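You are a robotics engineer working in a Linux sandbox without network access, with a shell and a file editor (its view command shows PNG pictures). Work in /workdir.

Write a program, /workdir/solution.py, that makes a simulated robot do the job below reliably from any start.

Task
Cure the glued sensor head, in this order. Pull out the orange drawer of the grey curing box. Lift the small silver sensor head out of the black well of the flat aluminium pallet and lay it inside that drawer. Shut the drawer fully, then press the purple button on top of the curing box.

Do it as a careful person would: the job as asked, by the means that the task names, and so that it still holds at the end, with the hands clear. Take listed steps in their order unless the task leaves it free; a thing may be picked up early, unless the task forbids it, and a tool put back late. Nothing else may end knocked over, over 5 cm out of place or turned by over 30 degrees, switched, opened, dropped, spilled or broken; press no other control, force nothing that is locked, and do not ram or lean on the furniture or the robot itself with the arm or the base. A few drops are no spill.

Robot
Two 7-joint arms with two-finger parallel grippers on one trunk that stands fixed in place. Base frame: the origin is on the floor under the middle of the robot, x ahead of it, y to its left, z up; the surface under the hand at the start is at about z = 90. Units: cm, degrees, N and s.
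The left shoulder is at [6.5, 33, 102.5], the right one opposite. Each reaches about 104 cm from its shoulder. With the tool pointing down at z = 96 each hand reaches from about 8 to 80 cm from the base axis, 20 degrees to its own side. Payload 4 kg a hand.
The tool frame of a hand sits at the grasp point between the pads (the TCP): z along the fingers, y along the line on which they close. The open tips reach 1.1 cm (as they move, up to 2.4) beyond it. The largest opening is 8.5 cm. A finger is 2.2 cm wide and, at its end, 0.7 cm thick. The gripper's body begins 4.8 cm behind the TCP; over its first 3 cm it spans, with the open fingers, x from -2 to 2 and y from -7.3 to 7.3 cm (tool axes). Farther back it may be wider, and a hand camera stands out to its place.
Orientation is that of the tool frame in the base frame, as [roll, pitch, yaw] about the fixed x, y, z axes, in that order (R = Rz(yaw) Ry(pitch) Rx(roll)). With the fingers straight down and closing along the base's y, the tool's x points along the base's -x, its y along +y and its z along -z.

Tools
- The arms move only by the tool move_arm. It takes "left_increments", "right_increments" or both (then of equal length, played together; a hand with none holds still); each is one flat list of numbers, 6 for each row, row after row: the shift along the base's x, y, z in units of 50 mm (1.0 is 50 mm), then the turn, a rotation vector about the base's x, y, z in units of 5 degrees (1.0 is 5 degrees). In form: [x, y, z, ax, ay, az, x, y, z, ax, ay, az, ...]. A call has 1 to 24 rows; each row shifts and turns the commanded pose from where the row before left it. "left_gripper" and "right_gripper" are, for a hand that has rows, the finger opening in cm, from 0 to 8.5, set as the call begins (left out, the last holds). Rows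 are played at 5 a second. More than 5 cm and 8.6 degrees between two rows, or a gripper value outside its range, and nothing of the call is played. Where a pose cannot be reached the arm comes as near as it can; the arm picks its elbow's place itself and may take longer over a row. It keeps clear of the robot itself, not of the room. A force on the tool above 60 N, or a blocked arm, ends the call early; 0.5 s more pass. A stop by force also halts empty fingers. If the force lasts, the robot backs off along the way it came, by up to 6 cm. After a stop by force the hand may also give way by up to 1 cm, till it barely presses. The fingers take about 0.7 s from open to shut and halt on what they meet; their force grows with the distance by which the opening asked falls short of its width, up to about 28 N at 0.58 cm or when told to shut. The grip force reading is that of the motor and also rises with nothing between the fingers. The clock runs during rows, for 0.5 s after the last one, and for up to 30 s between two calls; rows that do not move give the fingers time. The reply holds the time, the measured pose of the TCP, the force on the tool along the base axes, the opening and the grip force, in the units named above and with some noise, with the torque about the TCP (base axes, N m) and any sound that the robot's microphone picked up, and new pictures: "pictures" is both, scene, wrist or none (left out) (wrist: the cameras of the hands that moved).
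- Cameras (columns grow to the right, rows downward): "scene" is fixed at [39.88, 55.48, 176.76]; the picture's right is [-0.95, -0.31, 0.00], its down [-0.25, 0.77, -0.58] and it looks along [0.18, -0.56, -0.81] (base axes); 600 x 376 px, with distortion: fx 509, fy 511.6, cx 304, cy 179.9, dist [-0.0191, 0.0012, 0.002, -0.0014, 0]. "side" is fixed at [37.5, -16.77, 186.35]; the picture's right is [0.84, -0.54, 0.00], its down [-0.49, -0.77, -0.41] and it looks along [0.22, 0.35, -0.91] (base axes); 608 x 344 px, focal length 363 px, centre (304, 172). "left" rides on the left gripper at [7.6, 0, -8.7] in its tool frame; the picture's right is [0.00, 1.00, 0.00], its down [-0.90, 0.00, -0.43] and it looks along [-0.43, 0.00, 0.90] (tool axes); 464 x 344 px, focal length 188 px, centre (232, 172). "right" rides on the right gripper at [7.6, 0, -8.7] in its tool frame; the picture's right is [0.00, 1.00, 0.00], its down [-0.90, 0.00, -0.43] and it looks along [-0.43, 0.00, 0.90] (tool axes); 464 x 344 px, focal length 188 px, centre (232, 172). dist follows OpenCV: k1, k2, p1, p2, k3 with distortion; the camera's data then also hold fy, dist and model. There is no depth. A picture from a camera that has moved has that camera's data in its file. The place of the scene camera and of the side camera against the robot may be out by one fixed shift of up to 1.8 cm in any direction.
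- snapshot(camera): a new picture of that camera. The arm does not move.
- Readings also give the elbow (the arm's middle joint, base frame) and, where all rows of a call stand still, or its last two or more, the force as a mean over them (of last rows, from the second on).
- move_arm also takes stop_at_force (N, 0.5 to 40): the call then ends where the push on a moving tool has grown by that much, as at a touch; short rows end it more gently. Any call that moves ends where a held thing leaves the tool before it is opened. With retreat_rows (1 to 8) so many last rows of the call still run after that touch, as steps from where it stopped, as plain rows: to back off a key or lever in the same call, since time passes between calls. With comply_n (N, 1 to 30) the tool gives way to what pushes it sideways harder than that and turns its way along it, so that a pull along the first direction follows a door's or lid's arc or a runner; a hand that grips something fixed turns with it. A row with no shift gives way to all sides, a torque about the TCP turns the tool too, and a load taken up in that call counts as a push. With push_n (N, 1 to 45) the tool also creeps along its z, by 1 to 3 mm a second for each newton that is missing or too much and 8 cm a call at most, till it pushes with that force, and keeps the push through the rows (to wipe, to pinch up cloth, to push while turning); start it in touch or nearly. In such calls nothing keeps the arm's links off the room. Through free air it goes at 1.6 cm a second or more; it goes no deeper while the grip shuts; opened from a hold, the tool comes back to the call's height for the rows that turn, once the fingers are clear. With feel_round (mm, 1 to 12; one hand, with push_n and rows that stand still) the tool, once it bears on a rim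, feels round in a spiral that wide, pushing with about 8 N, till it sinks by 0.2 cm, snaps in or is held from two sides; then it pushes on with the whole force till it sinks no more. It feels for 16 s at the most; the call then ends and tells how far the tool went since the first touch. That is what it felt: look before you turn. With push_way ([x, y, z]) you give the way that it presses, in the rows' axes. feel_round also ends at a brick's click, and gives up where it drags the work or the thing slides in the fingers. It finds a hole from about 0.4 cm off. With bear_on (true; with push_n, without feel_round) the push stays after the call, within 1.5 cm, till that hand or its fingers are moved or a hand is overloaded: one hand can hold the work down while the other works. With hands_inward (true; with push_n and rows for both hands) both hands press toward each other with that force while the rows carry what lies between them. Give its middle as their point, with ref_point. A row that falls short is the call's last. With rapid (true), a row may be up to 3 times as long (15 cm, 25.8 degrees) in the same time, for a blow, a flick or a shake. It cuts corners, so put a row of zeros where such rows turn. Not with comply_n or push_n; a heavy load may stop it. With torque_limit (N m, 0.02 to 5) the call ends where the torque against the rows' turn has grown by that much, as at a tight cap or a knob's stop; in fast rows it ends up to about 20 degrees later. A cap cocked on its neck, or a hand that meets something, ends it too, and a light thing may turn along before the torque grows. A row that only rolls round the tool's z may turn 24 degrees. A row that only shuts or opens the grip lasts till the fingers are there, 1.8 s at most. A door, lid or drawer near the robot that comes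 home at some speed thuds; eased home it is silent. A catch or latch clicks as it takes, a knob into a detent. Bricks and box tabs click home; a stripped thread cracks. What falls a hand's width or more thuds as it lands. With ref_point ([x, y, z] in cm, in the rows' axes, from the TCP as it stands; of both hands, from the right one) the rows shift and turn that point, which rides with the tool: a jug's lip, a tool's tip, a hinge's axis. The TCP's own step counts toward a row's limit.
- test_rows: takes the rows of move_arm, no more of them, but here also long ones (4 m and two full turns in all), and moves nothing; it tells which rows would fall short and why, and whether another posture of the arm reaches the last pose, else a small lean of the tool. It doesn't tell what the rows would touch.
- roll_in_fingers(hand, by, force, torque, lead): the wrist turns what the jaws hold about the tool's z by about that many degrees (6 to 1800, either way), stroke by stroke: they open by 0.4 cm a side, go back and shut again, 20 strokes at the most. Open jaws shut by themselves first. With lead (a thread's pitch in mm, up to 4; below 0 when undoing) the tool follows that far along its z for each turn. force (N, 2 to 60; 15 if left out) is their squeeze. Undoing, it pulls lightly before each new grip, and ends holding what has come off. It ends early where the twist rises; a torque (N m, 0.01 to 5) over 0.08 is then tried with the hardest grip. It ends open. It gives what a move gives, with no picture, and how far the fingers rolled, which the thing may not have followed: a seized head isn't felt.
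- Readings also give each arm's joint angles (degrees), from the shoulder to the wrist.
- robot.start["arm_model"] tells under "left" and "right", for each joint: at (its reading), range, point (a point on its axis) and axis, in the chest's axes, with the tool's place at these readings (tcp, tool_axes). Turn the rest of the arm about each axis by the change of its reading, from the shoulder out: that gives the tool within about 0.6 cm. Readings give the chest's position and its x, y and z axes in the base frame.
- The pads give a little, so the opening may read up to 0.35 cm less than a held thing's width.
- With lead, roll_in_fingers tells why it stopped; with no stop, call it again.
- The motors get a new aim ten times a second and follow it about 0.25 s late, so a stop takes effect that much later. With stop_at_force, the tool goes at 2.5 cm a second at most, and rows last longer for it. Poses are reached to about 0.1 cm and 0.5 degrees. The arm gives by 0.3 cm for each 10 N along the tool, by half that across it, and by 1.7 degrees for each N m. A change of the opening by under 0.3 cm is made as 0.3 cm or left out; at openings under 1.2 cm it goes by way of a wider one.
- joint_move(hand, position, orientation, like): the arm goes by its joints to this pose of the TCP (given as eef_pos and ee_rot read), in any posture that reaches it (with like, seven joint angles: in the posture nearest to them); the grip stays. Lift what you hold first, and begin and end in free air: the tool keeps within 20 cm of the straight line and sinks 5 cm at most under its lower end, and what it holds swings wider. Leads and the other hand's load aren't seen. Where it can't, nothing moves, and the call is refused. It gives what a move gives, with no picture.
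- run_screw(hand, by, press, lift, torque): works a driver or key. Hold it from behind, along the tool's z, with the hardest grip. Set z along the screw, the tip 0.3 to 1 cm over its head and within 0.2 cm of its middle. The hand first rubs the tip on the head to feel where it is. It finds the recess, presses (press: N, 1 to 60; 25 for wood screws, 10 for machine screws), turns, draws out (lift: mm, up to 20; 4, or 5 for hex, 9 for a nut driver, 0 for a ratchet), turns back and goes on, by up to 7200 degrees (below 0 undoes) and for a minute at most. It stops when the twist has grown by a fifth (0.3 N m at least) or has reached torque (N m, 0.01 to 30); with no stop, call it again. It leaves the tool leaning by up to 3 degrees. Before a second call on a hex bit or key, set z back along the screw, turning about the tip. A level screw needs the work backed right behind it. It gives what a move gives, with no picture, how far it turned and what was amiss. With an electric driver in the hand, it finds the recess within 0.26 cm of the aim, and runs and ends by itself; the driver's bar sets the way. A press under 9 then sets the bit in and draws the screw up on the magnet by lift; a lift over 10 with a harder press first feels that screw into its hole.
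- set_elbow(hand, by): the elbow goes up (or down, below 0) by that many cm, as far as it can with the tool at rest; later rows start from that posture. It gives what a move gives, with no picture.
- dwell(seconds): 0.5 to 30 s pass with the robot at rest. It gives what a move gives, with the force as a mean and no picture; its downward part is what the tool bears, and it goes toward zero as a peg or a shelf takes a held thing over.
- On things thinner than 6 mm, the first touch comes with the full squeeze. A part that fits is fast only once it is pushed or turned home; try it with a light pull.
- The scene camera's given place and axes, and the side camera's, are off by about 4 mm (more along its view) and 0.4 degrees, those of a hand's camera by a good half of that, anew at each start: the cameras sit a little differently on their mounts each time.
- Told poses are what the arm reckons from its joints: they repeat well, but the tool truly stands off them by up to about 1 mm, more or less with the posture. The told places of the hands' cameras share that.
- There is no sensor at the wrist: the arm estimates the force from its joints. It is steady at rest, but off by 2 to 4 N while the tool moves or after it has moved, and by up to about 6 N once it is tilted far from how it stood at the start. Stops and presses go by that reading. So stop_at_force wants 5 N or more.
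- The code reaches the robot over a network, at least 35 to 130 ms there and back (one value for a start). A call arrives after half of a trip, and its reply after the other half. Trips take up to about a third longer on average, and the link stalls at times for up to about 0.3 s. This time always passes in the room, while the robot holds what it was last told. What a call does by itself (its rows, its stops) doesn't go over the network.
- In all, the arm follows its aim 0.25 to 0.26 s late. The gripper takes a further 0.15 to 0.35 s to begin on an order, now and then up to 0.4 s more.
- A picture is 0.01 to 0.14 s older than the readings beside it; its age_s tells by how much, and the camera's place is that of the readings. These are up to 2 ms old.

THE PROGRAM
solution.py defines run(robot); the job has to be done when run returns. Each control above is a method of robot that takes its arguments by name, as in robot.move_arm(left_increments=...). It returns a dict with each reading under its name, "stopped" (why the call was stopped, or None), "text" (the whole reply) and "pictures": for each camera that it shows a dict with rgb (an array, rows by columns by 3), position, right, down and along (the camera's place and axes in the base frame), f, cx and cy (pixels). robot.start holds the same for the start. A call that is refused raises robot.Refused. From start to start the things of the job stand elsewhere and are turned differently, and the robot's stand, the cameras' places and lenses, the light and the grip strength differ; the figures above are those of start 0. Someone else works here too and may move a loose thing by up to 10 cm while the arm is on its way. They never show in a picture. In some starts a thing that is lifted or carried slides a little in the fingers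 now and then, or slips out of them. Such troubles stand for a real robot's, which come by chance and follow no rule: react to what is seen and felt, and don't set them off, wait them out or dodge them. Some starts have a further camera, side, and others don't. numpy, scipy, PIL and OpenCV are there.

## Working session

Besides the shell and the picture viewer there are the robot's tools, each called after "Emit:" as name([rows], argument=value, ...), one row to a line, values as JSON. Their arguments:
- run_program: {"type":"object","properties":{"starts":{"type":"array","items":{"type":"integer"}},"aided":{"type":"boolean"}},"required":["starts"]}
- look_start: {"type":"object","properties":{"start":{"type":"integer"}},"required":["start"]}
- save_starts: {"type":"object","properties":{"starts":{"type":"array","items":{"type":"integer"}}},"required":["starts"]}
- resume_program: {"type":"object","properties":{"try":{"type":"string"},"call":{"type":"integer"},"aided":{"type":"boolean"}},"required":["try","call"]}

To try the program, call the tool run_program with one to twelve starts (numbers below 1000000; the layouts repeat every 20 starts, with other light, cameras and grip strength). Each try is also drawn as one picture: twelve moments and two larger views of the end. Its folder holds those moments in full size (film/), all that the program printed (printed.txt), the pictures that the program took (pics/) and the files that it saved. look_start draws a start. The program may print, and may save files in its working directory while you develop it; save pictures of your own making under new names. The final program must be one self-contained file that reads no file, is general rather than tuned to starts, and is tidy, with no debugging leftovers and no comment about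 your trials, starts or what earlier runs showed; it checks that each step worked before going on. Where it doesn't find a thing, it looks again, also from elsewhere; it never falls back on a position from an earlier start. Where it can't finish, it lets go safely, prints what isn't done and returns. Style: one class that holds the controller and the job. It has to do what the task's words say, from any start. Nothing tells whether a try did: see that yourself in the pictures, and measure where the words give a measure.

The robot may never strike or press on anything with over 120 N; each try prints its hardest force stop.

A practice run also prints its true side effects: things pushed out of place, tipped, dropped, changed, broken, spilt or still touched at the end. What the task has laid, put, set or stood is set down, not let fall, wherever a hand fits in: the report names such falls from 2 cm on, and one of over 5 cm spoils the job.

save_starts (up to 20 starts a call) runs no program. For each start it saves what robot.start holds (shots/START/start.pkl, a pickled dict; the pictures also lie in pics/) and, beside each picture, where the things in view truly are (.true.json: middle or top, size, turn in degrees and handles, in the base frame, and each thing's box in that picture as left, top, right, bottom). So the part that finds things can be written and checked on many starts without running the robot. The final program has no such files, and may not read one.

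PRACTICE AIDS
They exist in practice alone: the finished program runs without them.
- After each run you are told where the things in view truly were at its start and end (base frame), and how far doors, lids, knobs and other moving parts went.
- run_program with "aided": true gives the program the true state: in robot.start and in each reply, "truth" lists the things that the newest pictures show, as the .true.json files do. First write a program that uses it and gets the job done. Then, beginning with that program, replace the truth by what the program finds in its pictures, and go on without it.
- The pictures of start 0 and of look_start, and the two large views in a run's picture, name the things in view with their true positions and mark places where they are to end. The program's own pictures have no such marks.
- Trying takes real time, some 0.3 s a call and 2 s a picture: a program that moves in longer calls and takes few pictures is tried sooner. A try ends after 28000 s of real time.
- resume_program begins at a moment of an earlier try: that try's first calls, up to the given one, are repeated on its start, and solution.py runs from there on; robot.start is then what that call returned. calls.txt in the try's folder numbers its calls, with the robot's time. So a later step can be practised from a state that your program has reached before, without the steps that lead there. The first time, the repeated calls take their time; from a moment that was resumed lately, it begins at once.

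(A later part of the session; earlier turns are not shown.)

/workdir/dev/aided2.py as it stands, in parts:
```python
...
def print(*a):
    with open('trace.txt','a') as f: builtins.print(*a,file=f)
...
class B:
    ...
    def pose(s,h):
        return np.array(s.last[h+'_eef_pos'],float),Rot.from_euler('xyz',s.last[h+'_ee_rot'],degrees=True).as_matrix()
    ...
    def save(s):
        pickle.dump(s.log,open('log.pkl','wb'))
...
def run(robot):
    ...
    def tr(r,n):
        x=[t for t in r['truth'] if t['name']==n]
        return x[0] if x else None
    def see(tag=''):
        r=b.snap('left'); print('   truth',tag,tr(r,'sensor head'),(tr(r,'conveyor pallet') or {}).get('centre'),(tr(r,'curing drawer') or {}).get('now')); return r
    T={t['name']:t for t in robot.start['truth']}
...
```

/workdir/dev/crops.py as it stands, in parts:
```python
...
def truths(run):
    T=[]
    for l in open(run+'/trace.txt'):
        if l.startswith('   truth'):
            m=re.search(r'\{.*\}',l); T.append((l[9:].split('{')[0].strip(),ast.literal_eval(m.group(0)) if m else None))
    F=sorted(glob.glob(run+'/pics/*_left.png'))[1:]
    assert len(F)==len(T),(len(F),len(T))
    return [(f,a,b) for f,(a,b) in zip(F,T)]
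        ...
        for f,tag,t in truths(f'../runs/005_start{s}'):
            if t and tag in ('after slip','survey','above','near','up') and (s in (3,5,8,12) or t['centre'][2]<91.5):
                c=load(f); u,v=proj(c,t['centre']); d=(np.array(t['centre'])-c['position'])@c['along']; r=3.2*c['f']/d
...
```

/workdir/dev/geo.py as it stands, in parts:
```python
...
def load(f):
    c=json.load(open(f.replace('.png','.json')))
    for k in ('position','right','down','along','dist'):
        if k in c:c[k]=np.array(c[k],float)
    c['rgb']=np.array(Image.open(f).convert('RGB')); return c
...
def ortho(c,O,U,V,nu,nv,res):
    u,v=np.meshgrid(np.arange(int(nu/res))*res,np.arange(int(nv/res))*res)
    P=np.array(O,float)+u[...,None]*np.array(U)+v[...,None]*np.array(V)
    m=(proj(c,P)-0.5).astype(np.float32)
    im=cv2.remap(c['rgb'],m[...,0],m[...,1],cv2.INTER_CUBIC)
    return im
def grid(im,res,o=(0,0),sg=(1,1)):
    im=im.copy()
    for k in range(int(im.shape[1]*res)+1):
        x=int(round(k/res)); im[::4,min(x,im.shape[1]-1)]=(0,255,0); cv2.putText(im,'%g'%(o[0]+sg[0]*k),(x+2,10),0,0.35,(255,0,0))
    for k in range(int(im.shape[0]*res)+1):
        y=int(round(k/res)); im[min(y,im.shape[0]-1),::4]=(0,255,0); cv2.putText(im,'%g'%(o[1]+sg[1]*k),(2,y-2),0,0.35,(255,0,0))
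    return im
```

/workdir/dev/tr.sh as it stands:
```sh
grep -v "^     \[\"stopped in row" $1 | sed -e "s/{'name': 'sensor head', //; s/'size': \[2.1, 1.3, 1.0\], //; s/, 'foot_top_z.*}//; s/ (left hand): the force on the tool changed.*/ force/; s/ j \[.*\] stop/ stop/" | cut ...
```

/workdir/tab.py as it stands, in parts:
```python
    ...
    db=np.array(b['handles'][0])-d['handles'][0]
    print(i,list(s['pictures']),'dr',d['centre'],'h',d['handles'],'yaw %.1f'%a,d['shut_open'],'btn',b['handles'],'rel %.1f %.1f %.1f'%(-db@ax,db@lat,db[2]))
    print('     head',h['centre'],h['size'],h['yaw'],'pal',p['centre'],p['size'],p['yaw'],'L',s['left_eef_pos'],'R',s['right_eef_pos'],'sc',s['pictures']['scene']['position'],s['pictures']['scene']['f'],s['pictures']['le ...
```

View /tmp/a.png

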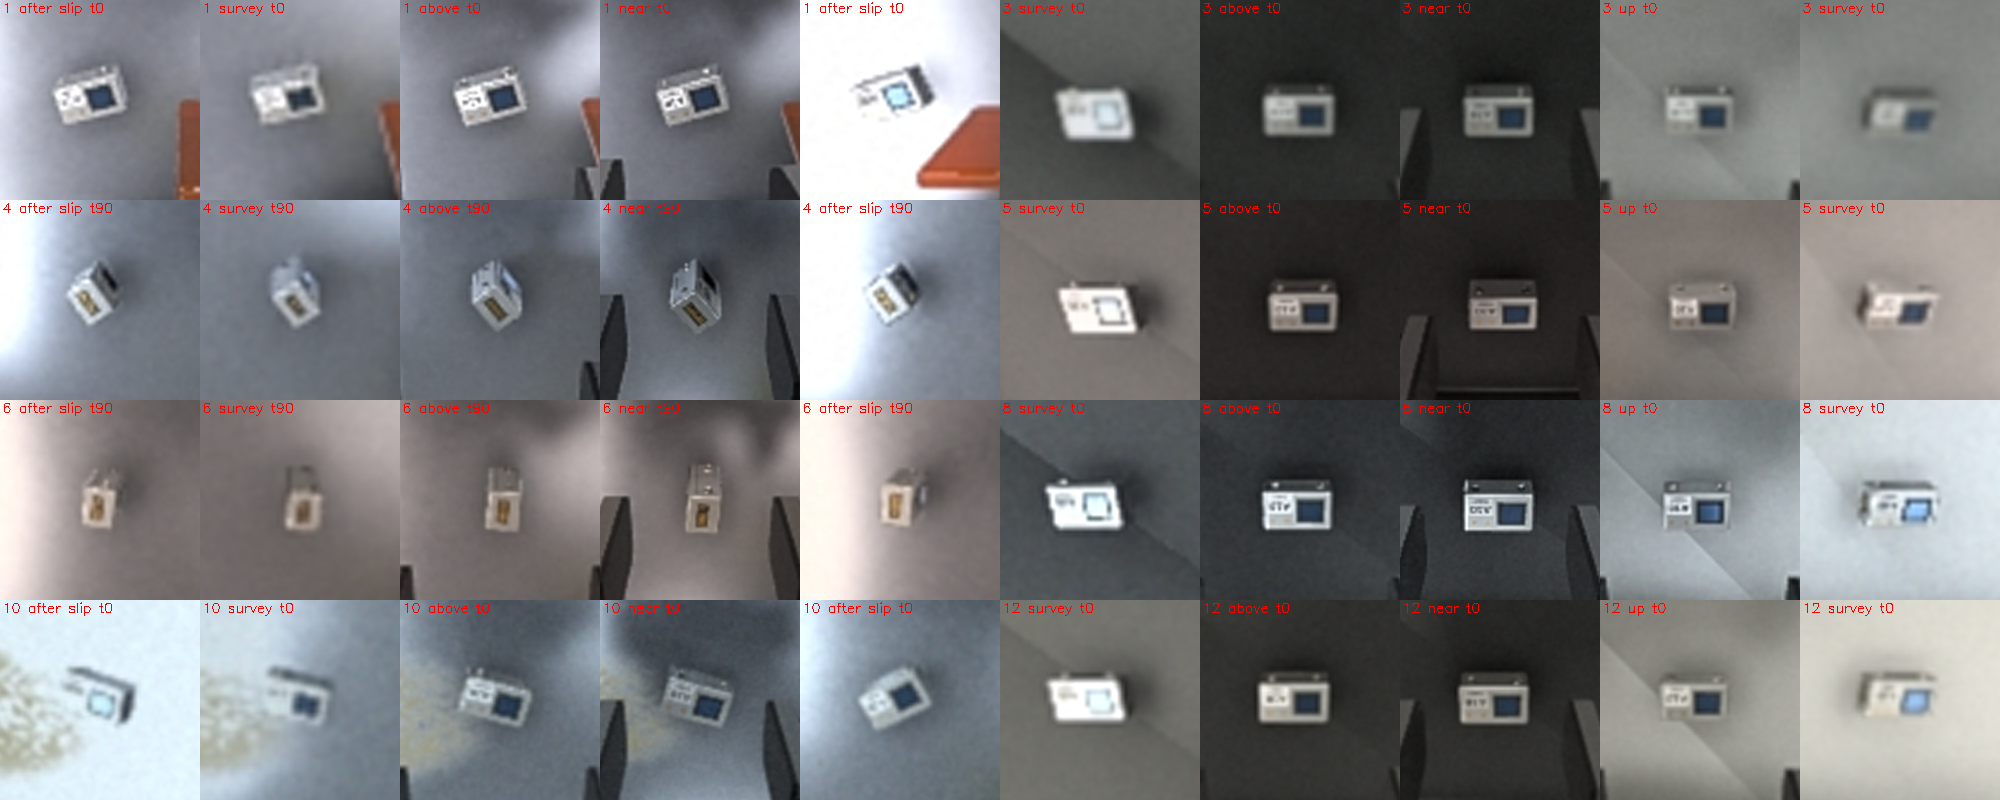

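```bash
cd /workdir/dev; python3 - <<'E'
from geo import *
P='../runs/003_start0/pics/'
L={k:load(P+f'{k:03d}_left.png') for k in (6,8,10,13,28,31,33,35,38,40)}
Q='../runs/002_start0/pics/'
A={k:load(Q+f'{k:03d}_left.png') for k in (2,4,7,9,11,15,19)}
R={k:load(Q+f'{k:03d}_right.png') for k in (23,25,27,30,32)}
r=0.04
row1=[grid(ortho(L[k],[53,15,92.8],[0,1,0],[1,0,0],17,17,r),r,(15,53)) for k in (31,33,35)]
row2=[grid(ortho(R[k],[45,-12.5,z],[0,1,0],[1,0,0],21,21,r*21/17),r*21/17,(-12.5,45))[:425,:425] for k,z in ((25,91.2),(25,92.4),(30,92.4))]
row3=[grid(ortho(A[4],[67,15,102],[0,1,0],[0,0,-1],17,12,r),r,(15,102),(1,-1)),grid(ortho(A[7],[66.4,15,102],[0,1,0],[0,0,-1],17,12,r),r,(15,102),(1,-1)),grid(ortho(L[8],[66.4,15,102],[0,1,0],[0,0,-1],17,12,r),r,(15,102),(1,-1))]
pad=lambda im:cv2.copyMakeBorder(im,0,max(0,425-im.shape[0]),0,max(0,425-im.shape[1]),0)[:425,:425]
M=np.vstack([np.hstack([pad(i) for i in row]) for row in (row1,row2,row3)])[:1150]
Image.fromarray(cv2.resize(M,None,fx=1.3,fy=1.3,interpolation=cv2.INTER_CUBIC)).save('/tmp/a.png')
E
```

```text
(no output)
```

View /tmp/a.png

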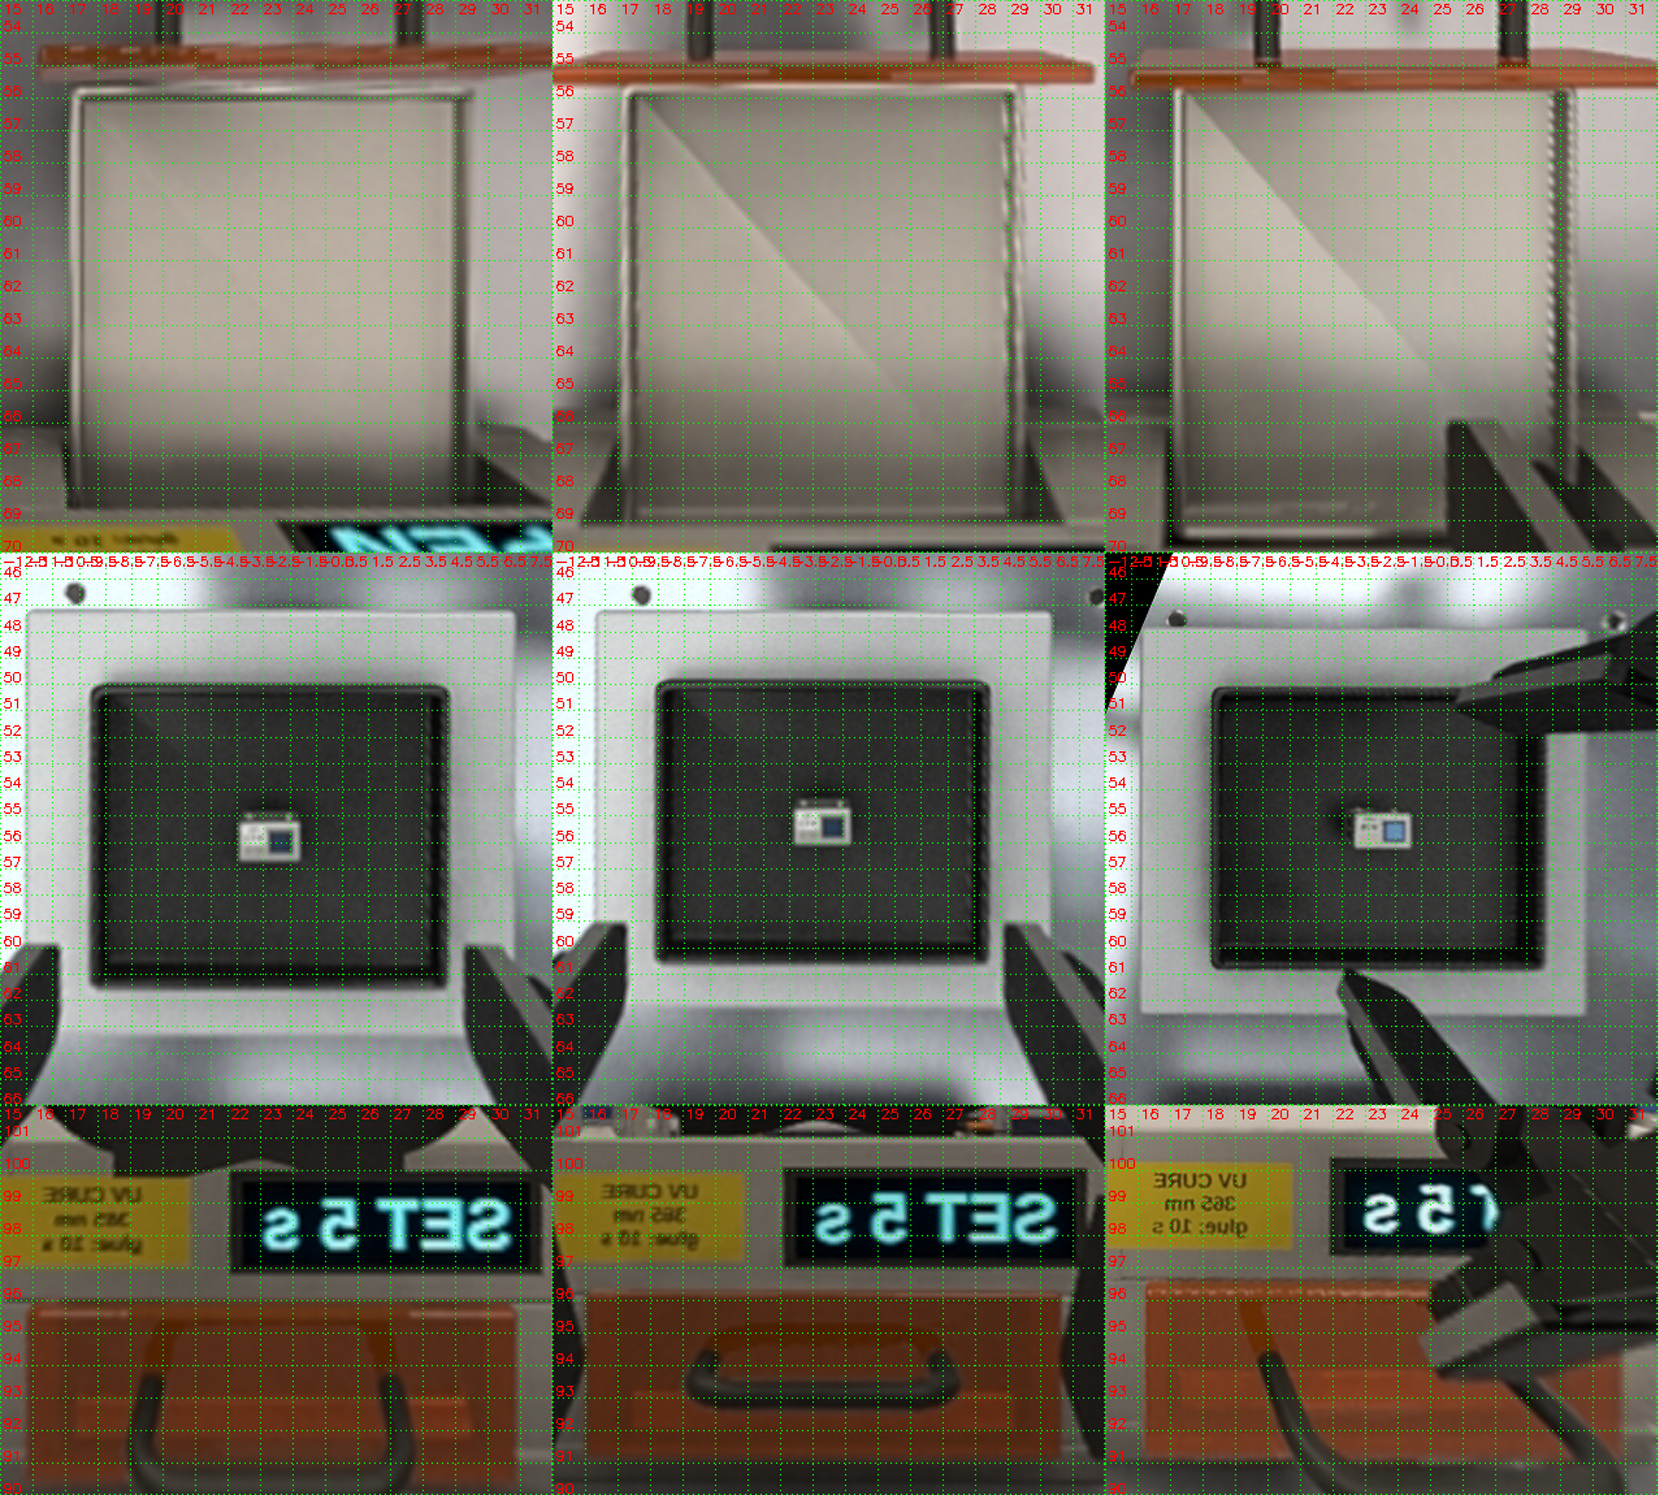

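```bash
cd /workdir; cat > dev/p_head.py <<'E'
"""Lay the sensor head in the curing box's drawer, shut the drawer and start the cure.

Lengths are in cm, angles in degrees and forces in N.
"""
import itertools

import cv2
import numpy as np
from scipy.optimize import least_squares
from scipy.spatial.transform import Rotation

BENCH = 90.0
UP = np.array([0.0, 0.0, 1.0])

# The curing box, from the middle of the shut drawer's handle: inward, to the left, up.
HANDLE_HEIGHT = 4.2
TRAVEL = 11.5
FRONT = ((3.0, -7.3, -3.0), (3.5, 7.3, 2.0))
HANDLE = ((-0.4, -3.9, -0.4), (3.0, 3.9, 0.4))
TRAY = ((3.5, -6.1, -2.6), (17.5, 6.1, -2.1))
TRAY_WALL = (0.4, 0.8)
HOUSING = ((3.6, -9.3, -4.2), (22.0, 9.3, 6.8))
CONTROLS = ((7.0, -6.0, 6.8), (10.2, 6.0, 9.0))
DISPLAY = ((3.6, -0.6, 3.1), (3.6, 7.6, 5.5))
BUTTON = np.array([8.6, -4.5, 7.7])
TRAY_SPOT = np.array([9.1, 0.0, -2.1])

# The pallet, from the bench under its middle, with its long side first.
PALLET = ((-9.5, -8.25, 0.0), (9.5, 8.25, 1.2))
WELL = ((-6.3, -5.3, 0.0), (6.3, 5.3, 1.6))
WELL_WALL = (0.6, 0.8)

# Length, width and height of the sensor head, for each way that it can rest.
HEAD_STANCES = ((2.1, 1.3, 1.0), (2.1, 1.0, 1.3), (1.3, 1.0, 2.1))

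OPEN = 8.5


class CuringJob:
    """Controller, vision and steps of the job."""

    class Failed(Exception):
        """A step could not be done."""

E
cat > dev/p_vision.py <<'E'
    # ---------------------------------------------------------------- geometry

    @staticmethod
    def turn(axis, angle):
        return Rotation.from_euler(axis, angle, degrees=True).as_matrix()

    def on_box(self, points, slide=0.0, box=None):
        """Base coordinates of points of the box; `slide` draws them out with the drawer."""
        box = self.box if box is None else box
        return box[:3] + (np.asarray(points) - [slide, 0, 0]) @ self.turn("z", box[3]).T

    @staticmethod
    def lattice(extent, counts):
        """Points that fill the cuboid between two corners, shaped counts + (3,)."""
        axes = [np.linspace(low, high, n) for low, high, n in zip(*extent, counts)]
        return np.stack(np.meshgrid(*axes, indexing="ij"), axis=-1)

    def solids(self):
        """The known things as (name, origin, yaw, low corner, high corner)."""
        def basin(name, origin, yaw, extent, wall):
            (x0, y0, z0), (x1, y1, z1) = extent
            thick, top = wall[0], z1 + wall[1]
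            walls = [((x0, y0, z0), (x0 + thick, y1, top)), ((x1 - thick, y0, z0), (x1, y1, top)),
                     ((x0, y0, z0), (x1, y0 + thick, top)), ((x0, y1 - thick, z0), (x1, y1, top))]
            return [(name, origin, yaw, *extent)] + [("wall", origin, yaw, *w) for w in walls]

        drawer, yaw = self.on_box([0, 0, 0], self.slide), self.box[3]
        found = [("housing", self.box[:3], yaw, *HOUSING), ("housing", self.box[:3], yaw, *CONTROLS),
                 ("front", drawer, yaw, *FRONT), ("front", drawer, yaw, *HANDLE)]
        found += basin("tray", drawer, yaw, TRAY, TRAY_WALL)
        if self.pallet is not None:
            origin = np.append(self.pallet[:2], self.bench)
            found += [("pallet", origin, self.pallet[2], *PALLET)]
            found += basin("well", origin, self.pallet[2], WELL, WELL_WALL)
        return found

    @property
    def bench(self):
        return BENCH if self.box is None else self.box[2] - HANDLE_HEIGHT

    def floor(self, points):
        """Height of the surface on which a small thing would rest at these points."""
        height = np.full(points.shape[:-1], self.bench)
        for name, origin, yaw, low, high in self.solids():
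            if name in ("pallet", "well", "tray"):
                local = ((points - origin) @ self.turn("z", yaw))[..., :2]
                over = np.all((local > low[:2]) & (local < high[:2]), axis=-1)
                height[over] = origin[2] + high[2]
        return height

    @staticmethod
    def finger_reach(gap):
        """How far the fingertips stand beyond the TCP at this opening."""
        return 2.4 - 1.3 * (gap / OPEN) ** 3

    def finger_blocks(self, gap):
        """Cuboids, in the tool frame, that enclose the fingers and their linkage."""
        tip, half = self.finger_reach(gap), gap / 2
        blocks = []
        for side in (1, -1):
            blocks += [((-1.1, side * half, tip - 1.5), (1.1, side * (half + 0.8), tip)),
                       ((-1.1, side * half, tip - 3.8), (1.1, side * (half + 1.6), tip - 1.5)),
                       ((-1.9, side * half, tip - 6.0), (1.9, side * (half + 3.2), tip - 3.8)),
                       ((-2.0, side * 1.0, -7.8), (2.0, side * (6.3 + gap / 8), tip - 6.0))]
        return blocks + [((-3.8, -3.8, -7.8), (3.8, 3.8, -6.3))]

    # ---------------------------------------------------------------- pictures

    def view(self, picture, camera):
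        """A picture with its white-balanced colours and the part not hidden by the gripper."""
        view = dict(picture)
        rgb = picture["rgb"].astype(np.float32)
        lit = rgb[(rgb.min(axis=2) > 60) & (rgb.max(axis=2) < 245)]
        if len(lit) > 100:
            rgb /= np.median(lit / lit[:, 1:2], axis=0)
        view["colour"] = rgb
        view["grey"] = np.log(rgb.mean(axis=2) + 25)
        clear = np.ones(rgb.shape[:2], np.uint8)
        if camera in ("left", "right"):
            position, rotation = self.pose(camera)
            for block in self.finger_blocks(self.state[camera + "_finger_gap"]):
                corners = position + self.lattice(block, (2, 2, 2)).reshape(-1, 3) @ rotation.T
                cv2.fillConvexPoly(clear, cv2.convexHull(self.project(view, corners).astype(np.int32)), 0)
        view["clear"] = cv2.erode(clear, np.ones((9, 9), np.uint8)).astype(np.float32)
        return view

    def look(self, camera):
        return self.view(self.robot.snapshot(camera=camera)["pictures"][camera], camera)

    @staticmethod
    def lens(view):
        matrix = np.array([[view["f"], 0, view["cx"] - 0.5], [0, view.get("fy", view["f"]), view["cy"] - 0.5],
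                           [0, 0, 1]])
        axes = np.array([view["right"], view["down"], view["along"]], float)
        return matrix, np.array(view.get("dist", np.zeros(5)), float), axes

    def project(self, view, points):
        """Pixel places of points in the base frame."""
        matrix, (k1, k2, p1, p2, k3), axes = self.lens(view)
        local = (points - np.asarray(view["position"])) @ axes.T
        depth = np.maximum(local[..., 2], 0.5)
        x, y = local[..., 0] / depth, local[..., 1] / depth
        if "dist" in view:
            r2 = np.minimum(x * x + y * y, 1.0)
            gain = 1 + r2 * (k1 + r2 * (k2 + r2 * k3))
            x, y = (x * gain + 2 * p1 * x * y + p2 * (r2 + 2 * x * x),
                    y * gain + 2 * p2 * x * y + p1 * (r2 + 2 * y * y))
        return np.stack([matrix[0, 0] * x + matrix[0, 2], matrix[1, 1] * y + matrix[1, 2]], axis=-1)

    def on_plane(self, view, pixel, height):
        """The point at this height that a pixel shows."""
        matrix, dist, axes = self.lens(view)
        flat = cv2.undistortPoints(np.array([[pixel]], float), matrix, dist)[0, 0]
        ray = np.append(flat, 1) @ axes
        return view["position"] + ray * (height - view["position"][2]) / min(ray[2], -1e-3)

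    @staticmethod
    def sample(image, pixels):
        """Values of an image at an array of pixel places; zero outside it."""
        grid = pixels.reshape(len(pixels), -1, 2).astype(np.float32)
        return cv2.remap(image, grid, None, cv2.INTER_LINEAR).reshape(pixels.shape[:-1])

    def plane(self, centre, yaw, radius, pitch):
        """A square, level grid of points round `centre`, with its axes turned by `yaw`."""
        count = 2 * round(radius / pitch) + 1
        edge = pitch * (count // 2)
        grid = self.lattice(((-edge, -edge, 0), (edge, edge, 0)), (count, count, 1))[:, :, 0]
        return centre + grid @ self.turn("z", yaw).T

    # ---------------------------------------------------------------- seeing the box

    @staticmethod
    def orange(view):
        red, green, blue = np.moveaxis(view["colour"], 2, 0)
        return (red - np.maximum(green, blue)) * (green > blue - 12)

    @staticmethod
    def purple_spots(view):
        red, green, blue = np.moveaxis(cv2.GaussianBlur(view["colour"], (0, 0), 0.7), 2, 0)
        mask = (red > 1.1 * green + 3) & (blue > 1.25 * green + 6) & (blue > red)
        _, _, stats, centres = cv2.connectedComponentsWithStats(mask.astype(np.uint8))
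        return [centre for centre, area in zip(centres[1:], stats[1:, 4]) if area >= 5]

    def spot_box(self, views):
        """Rough pose of the box: a purple spot with the orange front at the right place beside it."""
        height = BENCH + HANDLE_HEIGHT + BUTTON[2]
        buttons = [self.on_plane(v, spot, height) for v in views for spot in self.purple_spots(v)]
        masks = [(self.orange(v) > 0.2 * v["colour"][..., 0] + 5).astype(np.float32) for v in views]
        front = self.lattice(FRONT, (1, 13, 5))[0]
        best, best_score = None, 0.45
        for button, yaw in itertools.product(buttons, range(-90, 91, 3)):
            if np.linalg.norm(button[:2]) < 120:
                box = np.append(button - self.turn("z", yaw) @ BUTTON, yaw)
                points = self.on_box(front, box=box)
                cover = [self.sample(m, self.project(v, points)).mean() for v, m in zip(views, masks)]
                score = max(cover) + 0.2 * (sum(cover) - max(cover))
                if score > best_score:
                    best, best_score = box, score
        return best

    def front_edges(self, view, box, slide, reach):
        """Points of the front plate's outline, with the pixels and normals of the edges near them."""
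        corners = self.lattice(FRONT, (2, 2, 2)).reshape(-1, 3)
        pixels = self.project(view, self.on_box(corners, slide, box))
        hull = cv2.convexHull(pixels.astype(np.float32), returnPoints=False)[:, 0]
        orange = cv2.GaussianBlur(self.orange(view), (0, 0), 0.8)
        offsets = np.arange(-reach, reach + 0.1, 0.25)
        edges = []
        for a, b in zip(hull, np.roll(hull, 1)):
            along = pixels[b] - pixels[a]
            count = min(16, int(np.linalg.norm(along) / 2.5))
            if count < 4:
                continue
            normal = np.array([along[1], -along[0]]) / np.linalg.norm(along)
            normal *= np.sign(normal @ (pixels[a] - pixels.mean(axis=0)))
            points = corners[a] + np.linspace(0.12, 0.88, count)[:, None] * (corners[b] - corners[a])
            lines = self.project(view, self.on_box(points, slide, box))[:, None] + offsets[:, None] * normal
            drop = self.sample(orange, lines - 1.5 * normal) - self.sample(orange, lines + 1.5 * normal)
            clear = self.sample(view["clear"], lines).min(axis=1) > 0.9
            edges += [(point, line[d.argmax()], normal)
                      for point, line, d, seen in zip(points, lines, drop, clear) if seen and d.max() > 8]
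        return [np.array(column) for column in zip(*edges)] if edges else None

    def fit_front(self, views, guess, unpack, with_button):
        """Fit parameters to the front plate's outline; `unpack` makes (box, slide) of them."""
        button = BUTTON - 0.2 * UP
        for reach in (12, 6, 3, 3):
            box, slide = unpack(guess)
            edges = [(v, e) for v in views if (e := self.front_edges(v, box, slide, reach))]
            spots = [(v, spot) for v in views if with_button for spot in self.purple_spots(v)
                     if np.linalg.norm(spot - self.project(v, self.on_box(button, box=box))) < 2 * reach]
            if not edges or (with_button and not spots):
                return None

            def misses(values):
                box, slide = unpack(values)
                terms = [np.sum((self.project(v, self.on_box(points, slide, box)) - pixels) * normals, axis=1)
                         for v, (points, pixels, normals) in edges]
                terms += 3 * [self.project(v, self.on_box(button, box=box)) - spot for v, spot in spots]
                return np.concatenate(terms)

            fit = least_squares(misses, guess, loss="cauchy", f_scale=reach / 3)
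            guess = fit.x
        agreeing = np.abs(fit.fun) < 2.0
        return guess if agreeing.sum() >= 15 * len(views) and agreeing.mean() > 0.55 else None

    def fit_box(self, views, guess):
        return self.fit_front(views, guess, lambda values: (values, 0.0), True)

    def measure_slide(self, view):
        """How far the drawer stands out, or None where its front is not seen."""
        orange = self.orange(view)
        front = self.lattice(FRONT, (2, 13, 5)).reshape(2, -1, 3)
        slides = np.arange(0, TRAVEL + 0.1, 0.25)
        cover = [self.sample(orange, self.project(view, self.on_box(front, s))).mean() for s in slides]
        fit = self.fit_front([view], [slides[np.argmax(cover)]], lambda values: (self.box, values[0]), False)
        return None if fit is None else fit[0]

    def display(self, view):
        """The lit pattern on the display; the product of two of these is their likeness."""
        pixels = self.project(view, self.on_box(self.lattice(DISPLAY, (1, 41, 13))[0]))
        glow = cv2.GaussianBlur(self.sample(view["colour"][..., 1].copy(), pixels), (0, 0), 0.8)
        glow -= cv2.GaussianBlur(glow, (0, 0), 4)
        return glow.ravel() / max(np.linalg.norm(glow), 1e-6)

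    # ---------------------------------------------------------------- seeing the pallet and the head

    def spot_pallet(self, view):
        """Place and yaw of the pallet, as a dark rectangle of the well's size in a bright frame."""
        pitch = 0.2
        grid = self.plane(np.array([60.0, 0.0, self.bench + WELL[1][2] + WELL_WALL[1]]), 0, 55, pitch)
        pixels = self.project(view, grid)
        grey, clear = self.sample(view["grey"], pixels), self.sample(view["clear"], pixels) > 0.9
        size = 2 * np.array(WELL[1][:2])
        best, best_score = None, 0.0
        for level in np.arange(4.0, 5.4, 0.1):
            dark = cv2.morphologyEx((clear & (grey < level)).astype(np.uint8), cv2.MORPH_OPEN, np.ones((2, 2)))
            for contour in cv2.findContours(dark, cv2.RETR_LIST, cv2.CHAIN_APPROX_SIMPLE)[0]:
                (column, row), sides, angle = cv2.minAreaRect(contour)
                misfit = np.abs((np.sort(sides)[::-1] + 1) * pitch - size).max()
                if misfit > 1.6 or cv2.contourArea(contour) < 0.85 * sides[0] * sides[1]:
                    continue
                centre = grid[0, 0] + pitch * np.array([row, column, 0])
                yaw = (90 - angle if sides[0] > sides[1] else -angle) % 180
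                local = np.abs((grid - centre) @ self.turn("z", yaw))[..., :2]
                beyond = (local - size / 2).max(axis=-1)
                frame, inside = grey[clear & (beyond > 0.8) & (beyond < 1.8)], grey[clear & (beyond < 0)]
                contrast = np.percentile(frame, 15) - np.median(inside) if len(frame) > 500 else 0
                if contrast > 0.3 and contrast - 0.1 * misfit > best_score:
                    best, best_score = np.array([centre[0], centre[1], yaw]), contrast - 0.1 * misfit
        return best

    def face_scores(self, views, grid, pitch, sizes):
        """For each size, how well a level rectangle's four edges show round each point of the grid."""
        def shifted(image, axis, by):
            offset = np.float32([[1, 0, -by / pitch * (axis == 1)], [0, 1, -by / pitch * (axis == 0)]])
            return cv2.warpAffine(image, offset, image.shape[::-1])

        def line_mean(image, axis, length):
            count = 2 * round(length / pitch / 2) + 1
            return np.abs(cv2.blur(image, (count, 1) if axis == 0 else (1, count)))

        strength = {(axis, size[1 - axis]): 0 for size in sizes for axis in (0, 1)}
        for view in views:
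            pixels = self.project(view, grid)
            grey = cv2.GaussianBlur(self.sample(view["grey"], pixels), (0, 0), 0.05 / pitch)
            slopes = np.gradient(grey, pitch) * (self.sample(view["clear"], pixels) > 0.9)
            for axis, length in strength:
                stub = line_mean(slopes[axis], axis, 0.5)
                past = length / 2 + 0.55
                running_on = np.maximum(shifted(stub, 1 - axis, past), shifted(stub, 1 - axis, -past))
                edge = np.maximum(line_mean(slopes[axis], axis, 0.9 * length) - running_on, 0)
                strength[axis, length] += np.sqrt(edge / (edge + 1.0)) / len(views)
        scores = []
        for size in sizes:
            sides = [shifted(strength[axis, size[1 - axis]], axis, sign * size[axis] / 2)
                     for axis in (0, 1) for sign in (1, -1)]
            scores.append(np.prod(sides, axis=0) ** 0.5)
        return scores

    def search_head(self, views, centre, radius, pitch, stances, yaws, tops):
        """The best match of the head's upper face within `radius` of `centre`."""
        best = {"score": 0.0}
        for yaw in yaws:
            grid = self.plane(centre * [1, 1, 0], yaw, radius + 2.0, pitch)
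            floor = self.floor(grid)
            near = np.linalg.norm((grid - centre)[..., :2], axis=-1) <= radius
            for top in tops:
                resting = [(s, near & (np.abs(top - s[2] - floor) < 0.5)) for s in stances]
                resting = [(s, where) for s, where in resting if where.any()]
                if not resting:
                    continue
                scores = self.face_scores(views, grid + top * UP, pitch, [s for s, _ in resting])
                for (stance, where), score in zip(resting, scores):
                    index = np.unravel_index(np.argmax(score * where), score.shape)
                    if score[index] > best["score"]:
                        best = {"score": score[index], "top": grid[index] + top * UP, "yaw": yaw, "size": stance}
        return best

    def refine_head(self, views, head, radius=0.4):
        heights = [0] if len(views) == 1 else [-0.2, -0.1, 0, 0.1, 0.2]
        return self.search_head(views, head["top"], radius, 0.04, [head["size"]],
                                head["yaw"] + np.arange(-9, 10, 3), head["top"][2] + np.array(heights))
E
cat > dev/p_off.py <<'E'
import sys,re,glob,json,pickle,time,numpy as np
sys.path.insert(0,'/workdir/dev')
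from geo import load
def job(src=None):
    ns={}
    exec(src or open('/workdir/dev/p_head.py').read()+open('/workdir/dev/p_vision.py').read(),ns)
    J=ns['CuringJob']; j=J.__new__(J); j.box=None; j.pallet=None; j.slide=0.; j.ns=ns
    return j
def mkview(j,pic,cam,gap=8.5):
    if cam in('left','right'):
        A=np.array([pic['right'],pic['down'],pic['along']]).T
        C=np.array([[0,1,0],[-.903,0,-.4295],[-.4295,0,.903]]).T
        R=A@C.T; p=pic['position']-R@[7.6,0,-8.7]
        j.pose=lambda h:(p,R); j.state={cam+'_finger_gap':gap}
    return j.view(pic,cam)
def truth(i):
    T={}
    for f in glob.glob(f'/workdir/shots/{i}/pics/*.true.json'):
        for t in json.load(open(f))['things']: T[t['name']]=t
    return T
E
cat > dev/t_coarse.py <<'E'
from p_off import *
j=job()
for i in map(int,sys.argv[1:]):
    s=pickle.load(open(f'/workdir/shots/{i}/start.pkl','rb')); T=truth(i)
    V={c:mkview(j,p,c) for c,p in s['pictures'].items()}
    H=np.append(T['curing drawer']['handles'][0],0); P=np.append(T['conveyor pallet']['centre'][:2],90)
    f=lambda b,H:'   -   ' if b is None else str(np.round(b-H,1)).replace(' ',',').replace(',,',',').replace(',,',',')
    t=time.time(); b=j.spot_box(list(V.values())); t1=time.time()-t
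    print(i,f(b,H),'%.1fs'%t1,[f(j.spot_box([v]),H) for v in V.values()],'|',*[c[:2]+f(j.spot_pallet(v),P) for c,v in V.items()])
E
cd dev; time python3 t_coarse.py $(seq 0 19) | tr -d "'"
```

```text
0 [,0.5,0.6,0.,-3.,] 0.0s [[-0.5,0.4,0.,-3.,],    -   , [-0.4,0.4,0.,-3.,], [,0.5,0.6,0.,-3.,]] | sc[-0.6,0.4,0.,] ri[-0.2,-0.1,0.,] le   -    si[0.3,0.2,0.,]
1 [-0.2,-0.,0.,0.,] 0.0s [[-0.9,0.9,0.,-3.,],    -   , [-0.6,0.2,0.,-3.,], [,0.,0.4,0.,-3.,]] | sc[-1.,1.,0.] ri[0.1,0.2,0.,] le[-0.2,0.4,0.,] si[-0.1,0.,0.,]
2 [,0.6,-0.2,0.,-3.,] 0.0s [[,0.6,-0.2,0.,-3.,],    -   , [-0.5,0.9,0.,-6.,], [,0.8,1.,0.,-6.,]] | sc[0.4,0.,0.,] ri[-0.2,0.3,0.,] le[-0.4,0.7,0.,] si   -   
3 [0.5,0.,0.,0.,] 0.0s [[-0.2,0.3,-0.,-3.,],    -   , [,0.8,0.5,0.,-3.,], [,0.5,0.6,0.,-3.,]] | sc[-0.1,0.1,0.,] ri[0.2,0.2,0.,] le[0.5,0.7,0.,] si[0.3,0.5,0.,]
4 [,0.2,0.2,0.,-3.,] 0.0s [   -   ,    -   , [-0.1,0.3,0.,-3.,], [,0.1,1.1,0.,-3.,]] | sc[-0.2,0.,0.,] ri[0.3,0.2,0.,] le[-0.2,0.3,0.,] si[0.1,0.9,0.,]
5 [,0.3,1.1,0.,-3.,] 0.0s [[,0.3,1.1,0.,-3.,],    -   , [,0.,0.6,0.,-3.,], [,0.2,-0.,0.,-3.,]] | sc[0.1,0.5,0.,] ri[-0.3,0.6,0.,] le[0.1,0.6,0.,] si[,0.1,-0.3,0.,]
6 [-0.1,1.,0.,-3.,] 0.0s [[,-9.1,94.5,0.,-45.,],    -   , [-0.,0.7,0.,-3.,], [-0.1,1.,0.,-3.,]] | sc[,0.4,2.6,-1.,] ri[0.1,0.5,0.,] le[-0.,0.9,0.,] si[-0.1,0.9,0.,]
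7 [,0.8,0.2,0.,-3.,] 0.0s [[,0.8,0.2,0.,-3.,],    -   , [,0.3,1.2,0.,-6.,], [,0.5,0.5,0.,-3.,]] | sc[0.5,0.2,0.,] ri[0.,0.4,0.,] le   -    si[0.3,0.3,0.,]
8 [,0.6,0.2,0.,-3.,] 0.1s [[,1.2,0.7,0.,-3.,],    -   , [,0.3,0.2,0.,-3.,], [,0.5,0.4,0.,-3.,]] | sc[1.,0.,0.] ri[,0.5,-0.1,0.,] le   -    si   -   
9 [,0.3,0.2,0.,-3.,] 0.1s [[,0.7,-1.8,0.,-3.,],    -   , [,0.3,0.2,0.,-3.,], [-0.2,-0.7,0.,0.,]] | sc[,0.9,-2.,0.,] ri[-0.3,0.2,0.,] le[0.1,0.2,0.,] si[-0.2,-0.6,0.,]
10 [-0.,-0.3,0.,-3.,] 0.1s [[,0.9,0.7,0.,-6.,],    -   , [-0.1,0.4,0.,-3.,], [-0.,-0.3,0.,-3.,]] | sc[,0.4,-0.1,0.,] ri[,0.2,-0.1,0.,] le[-0.,0.7,0.,] si   -   
11 [,0.2,-1.,0.,-3.,] 0.0s [[,0.2,-1.,0.,-3.,],    -   , [-0.7,1.1,0.,-6.,], [,0.3,0.5,0.,-3.,]] | sc[,0.2,-1.2,0.,] ri[-0.1,0.4,0.,] le[-0.7,1.,0.,] si   -   
12 [-0.2,1.,0.,-3.,] 0.0s [   -   ,    -   , [-0.3,0.3,0.,-3.,], [-0.2,1.,0.,-3.,]] | sc[-0.5,1.5,0.,] ri[-0.5,0.5,0.,] le   -    si[-0.2,0.8,0.,]
13 [0.6,0.6,0.,0.,] 0.1s [[,0.4,0.3,0.,-3.,],    -   , [-0.7,1.,0.,-3.,], [,0.9,1.1,0.,-3.,]] | sc[,0.5,-0.2,0.,] ri[0.2,0.1,0.,] le[-0.4,1.2,0.,] si[0.8,0.9,0.,]
14 [,0.4,0.1,0.,-3.,] 0.0s [   -   ,    -   , [,0.4,0.1,0.,-3.,],    -   ] | sc[-0.3,0.1,0.,] ri[-0.1,0.,0.,] le[-0.,-0.,0.] si   -   
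15 [0.,0.1,0.,0.,] 0.0s [   -   ,    -   , [-0.4,0.9,0.,-3.,], [0.,0.1,0.,0.,]] | sc[1.,0.2,0.,] ri[0.3,0.4,0.,] le[-0.4,1.1,0.,] si[0.2,0.4,0.,]
16 [-0.1,-0.6,0.,0.,] 0.1s [[,0.1,0.8,0.,-3.,],    -   , [,0.1,0.5,0.,-3.,], [-0.4,0.1,0.,-3.,]] | sc[-0.1,0.4,0.,] ri[-0.2,-0.1,0.,] le   -    si[-0.5,-0.1,0.,]
17 [,0.2,-0.3,0.,0.,] 0.1s [[-0.1,0.5,0.,-3.,],    -   , [-0.1,1.,0.,-6.,], [,0.4,0.1,0.,-3.,]] | sc[-0.3,0.7,0.,] ri[-0.5,0.4,0.,] le   -    si[0.3,0.,0.,]
18 [,0.2,-0.,0.,0.,] 0.0s [[,0.2,-0.6,0.,0.,],    -   , [,0.5,0.4,0.,-3.,], [,0.2,1.1,0.,-3.,]] | sc[,0.1,-0.2,0.,] ri[0.2,0.4,0.,] le[0.2,0.4,0.,] si   -   
19 [-0.2,0.7,0.,0.,] 0.0s [[-0.2,0.7,0.,-3.,],    -   , [-0.7,0.7,0.,-6.,], [,0.,1.1,0.,-3.,]] | sc[-0.7,0.8,-1.2] ri[0.3,0.4,0.,] le   -    si   -   
real	0m14.643s
user	0m13.913s
sys	0m0.859s
```

```bash
cd /workdir/dev; cat > t_fine.py <<'E'
from p_off import *
from crops import truths
np.set_printoptions(precision=2,suppress=True)
j=job()
for i in (1,2,3,4,5,6,8,10,12,14):
    T=truth(i); H=np.append(T['curing drawer']['handles'][0],0)
    F=truths(f'../runs/005_start{i}')
    gaps={'above':4,'near':4,'up':4,'shut':2.8}
    V=[mkview(j,load(f),'left',g) for (f,_,_),g in zip(F[:3],(8.5,8.5,2.8))]
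    j.box=None
    b0=j.spot_box(V[:1]); t=time.time()
    out=[j.fit_box(v,b0) for v in (V[:1],V[:2],V)]
    print(i,*[None if b is None else b-H for b in [b0]+out],'%.1fs'%(time.time()-t))
    j.box=out[-1]
    if i in (3,5,8,12):
        k=[n for n,(f,tag,t) in enumerate(F) if tag=='shut'][0]
        W=[mkview(j,load(F[n][0]),'left',g) for n,g in ((3,8.5),(k-1,2.8),(k,2.8),(k+1,8.5),(k+4,8.5),(k+6,8.5))]
        print('    slide',[None if (s:=j.measure_slide(w)) is None else round(float(s),2) for w in W],'disp',[round(float(j.display(V[0])@j.display(w)),2) for w in W])
E
python3 t_fine.py
cat > t_head.py <<'E'
from p_off import *
from crops import truths
np.set_printoptions(precision=2,suppress=True)
j=job(); ST=j.ns['HEAD_STANCES']
for i in (1,4,6,10,3,5,8,12):
    T=truth(i); j.box=np.append(T['curing drawer']['handles'][0],0); j.pallet=np.append(T['conveyor pallet']['centre'][:2],90); j.slide=11.5
    F=truths(f'../runs/005_start{i}')
    gaps={'above':4,'near':4,'up':4}
    sets=[]
    tags=[t for _,t,_ in F]
    sets.append([tags.index('survey'),tags.index('above')])
    if 'after slip' in tags: k=tags.index('after slip'); sets+= [[k,k+1],[k+1,k+2]]
    if 'up' in tags: k=tags.index('up'); sets.append([k,k+1])
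    for s in sets:
        V=[mkview(j,load(F[k][0]),'left',gaps.get(tags[k],8.5)) for k in s]; tr=F[s[-1]][2]; c=np.array(tr['centre'])
        t=time.time()
        h=j.search_head(V,c+[2,1,0],7,0.1,ST,range(0,180,12),np.arange(91,94.4,0.3)); t1=time.time()-t
        h2=j.refine_head(V,h)
        n=j.search_head(V,c+[0,-7,0],5,0.1,ST,range(0,180,12),np.arange(91,94.4,0.3))
        print(i,tags[s[0]],'%.2f %.2f'%(h['score'],h2['score']),h2['top']-[c[0],c[1],tr['foot_top_z'][1]],h2['yaw'],tr['yaw']%180,h2['size'],tr['tilt'],'%.1fs %.1f'%(t1,time.time()-t-t1),'neg %.2f'%n['score'])
E
python3 t_head.py
```

```text
1 [-0.26  0.68  0.   -6.  ] [ 0.02 -0.31 -0.38 -0.26] [ 0.03 -0.32 -0.39 -0.18] [-0.12 -0.05 -0.13 -1.06] 0.1s
2 [-0.36  1.    0.   -6.  ] [-0.12 -0.02 -0.39 -0.02] [-0.17 -0.02 -0.3   0.05] [-0.1  -0.17 -0.32  0.25] 0.2s
3 [ 0.71  0.88  0.   -6.  ] [ 0.38  0.07  0.07 -0.41] [ 0.38  0.05  0.04 -0.17] [ 0.02  0.47  0.33 -1.18] 0.1s
    slide [11.26, 11.75, 0.21, -0.12, -0.11, -0.13] disp [0.55, 0.34, 0.19, 0.98, 0.54, 0.58]
4 [-0.14  0.27  0.   -3.  ] [-0.31 -0.13  0.15 -0.29] [-0.28 -0.15  0.13 -0.14] [-0.16 -0.17  0.05 -0.23] 0.1s
5 [ 0.34  1.    0.   -6.  ] [ 0.29  0.06 -0.17 -0.04] [ 0.25  0.06 -0.13  0.03] [ 0.26  0.12 -0.19 -0.28] 0.2s
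    slide [11.57, 11.93, 0.47, -0.04, -0.05, -0.03] disp [0.4, 0.39, 0.35, 0.98, 0.52, 0.58]
6 [ 0.12  1.    0.   -6.  ] [-0.06  0.15 -0.04 -0.27] [-0.07  0.16 -0.03 -0.29] [-0.03  0.1  -0.14 -0.2 ] 0.1s
8 [ 0.27  0.36  0.   -3.  ] [ 0.05 -0.13  0.14  0.13] [-0.01 -0.12  0.27  0.06] [-0.04  0.08  0.27 -0.41] 0.1s
    slide [11.47, 11.49, -0.02, 0.02, 0.01, -0.01] disp [0.44, 0.43, 0.61, 0.95, 0.55, 0.58]
10 [-0.08  0.8   0.   -6.  ] [ 0.03 -0.07 -0.27 -0.67] [-0.   -0.14 -0.23 -0.18] [ 0.05 -0.11 -0.27 -0.28] 0.1s
12 [ 0.02  0.78  0.   -6.  ] [-0.1  -0.14 -0.11 -0.1 ] [-0.14 -0.16 -0.02  0.03] [-0.14 -0.09  0.04 -0.13] 0.2s
    slide [11.56, 11.42, -0.09, 0.08, 0.07, 0.03] disp [0.47, 0.46, 0.7, 1.0, 0.51, 0.53]
14 [ 0.31  0.17  0.   -3.  ] [-0.03 -0.26  0.26  0.05] [-0.05 -0.25  0.27  0.02] [-0.06 -0.03  0.22 -0.59] 0.1s
1 survey 0.73 0.82 [-0.05 -0.25 -0.3 ] 90 90.0 (2.1, 1.3, 1.0) 0 1.1s 0.8 neg 0.32
1 after slip 0.45 0.53 [ 0.01 -0.24 -0.1 ] 111 106.0 (2.1, 1.0, 1.3) 0 0.9s 0.4 neg 0.06
1 survey 0.49 0.56 [-0.   -0.21 -0.1 ] 99 106.0 (2.1, 1.0, 1.3) 0 0.9s 0.4 neg 0.05
4 survey 0.73 0.81 [-0.25 -0.19  0.1 ] 90 90.0 (2.1, 1.3, 1.0) 0 1.1s 0.8 neg 0.36
4 after slip 0.38 0.47 [-0.35 -0.11  0.2 ] 48 101.0 (1.3, 1.0, 2.1) 90 0.9s 0.7 neg 0.12
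4 survey 0.43 0.53 [-0.44 -0.1   0.4 ] 36 101.0 (1.3, 1.0, 2.1) 90 1.0s 0.6 neg 0.10
6 survey 0.73 0.81 [-0.   0.1 -0.2] 90 90.0 (2.1, 1.3, 1.0) 0 1.1s 0.7 neg 0.29
6 after slip 0.46 0.54 [-0.03  0.14 -0.2 ] 177 86.0 (1.3, 1.0, 2.1) 90 0.9s 0.5 neg 0.12
6 survey 0.50 0.57 [-0.09  0.12  0.  ] 171 86.0 (1.3, 1.0, 2.1) 90 1.1s 0.5 neg 0.11
10 survey 0.69 0.78 [-0.03 -0.07 -0.2 ] 90 90.0 (2.1, 1.3, 1.0) 0 1.1s 0.8 neg 0.28
10 after slip 0.35 0.37 [-0.13 -0.17 -0.4 ] 60 91.0 (1.3, 1.0, 2.1) 90 1.1s 0.8 neg 0.31
10 survey 0.24 0.37 [-0.1  -0.09 -0.  ] 6 91.0 (1.3, 1.0, 2.1) 90 1.1s 0.8 neg 0.42
3 survey 0.65 0.71 [ 0.4  -0.01 -0.  ] 93 90.0 (2.1, 1.3, 1.0) 0 1.0s 0.8 neg 0.28
3 up 0.31 0.35 [ 0.23  0.05 -0.1 ] 93 90.0 (2.1, 1.0, 1.3) 0 1.0s 0.7 neg 0.12
5 survey 0.68 0.76 [ 0.28  0.12 -0.1 ] 90 90.0 (2.1, 1.3, 1.0) 0 1.1s 0.8 neg 0.29
5 up 0.35 0.42 [ 0.15 -0.14 -0.1 ] 90 90.0 (2.1, 1.0, 1.3) 0 1.0s 0.7 neg 0.16
8 survey 0.75 0.82 [ 0.07 -0.06  0.3 ] 90 90.0 (2.1, 1.3, 1.0) 0 1.1s 0.8 neg 0.45
8 up 0.41 0.50 [-0.01 -0.26  0.2 ] 90 90.0 (2.1, 1.0, 1.3) 0 1.0s 0.7 neg 0.18
12 survey 0.69 0.77 [-0.04 -0.15 -0.1 ] 90 90.0 (2.1, 1.3, 1.0) 0 1.1s 0.7 neg 0.32
12 up 0.35 0.41 [-0.32 -0.37  0.2 ] 84 90.0 (2.1, 1.0, 1.3) 0 1.0s 0.6 neg 0.20
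```

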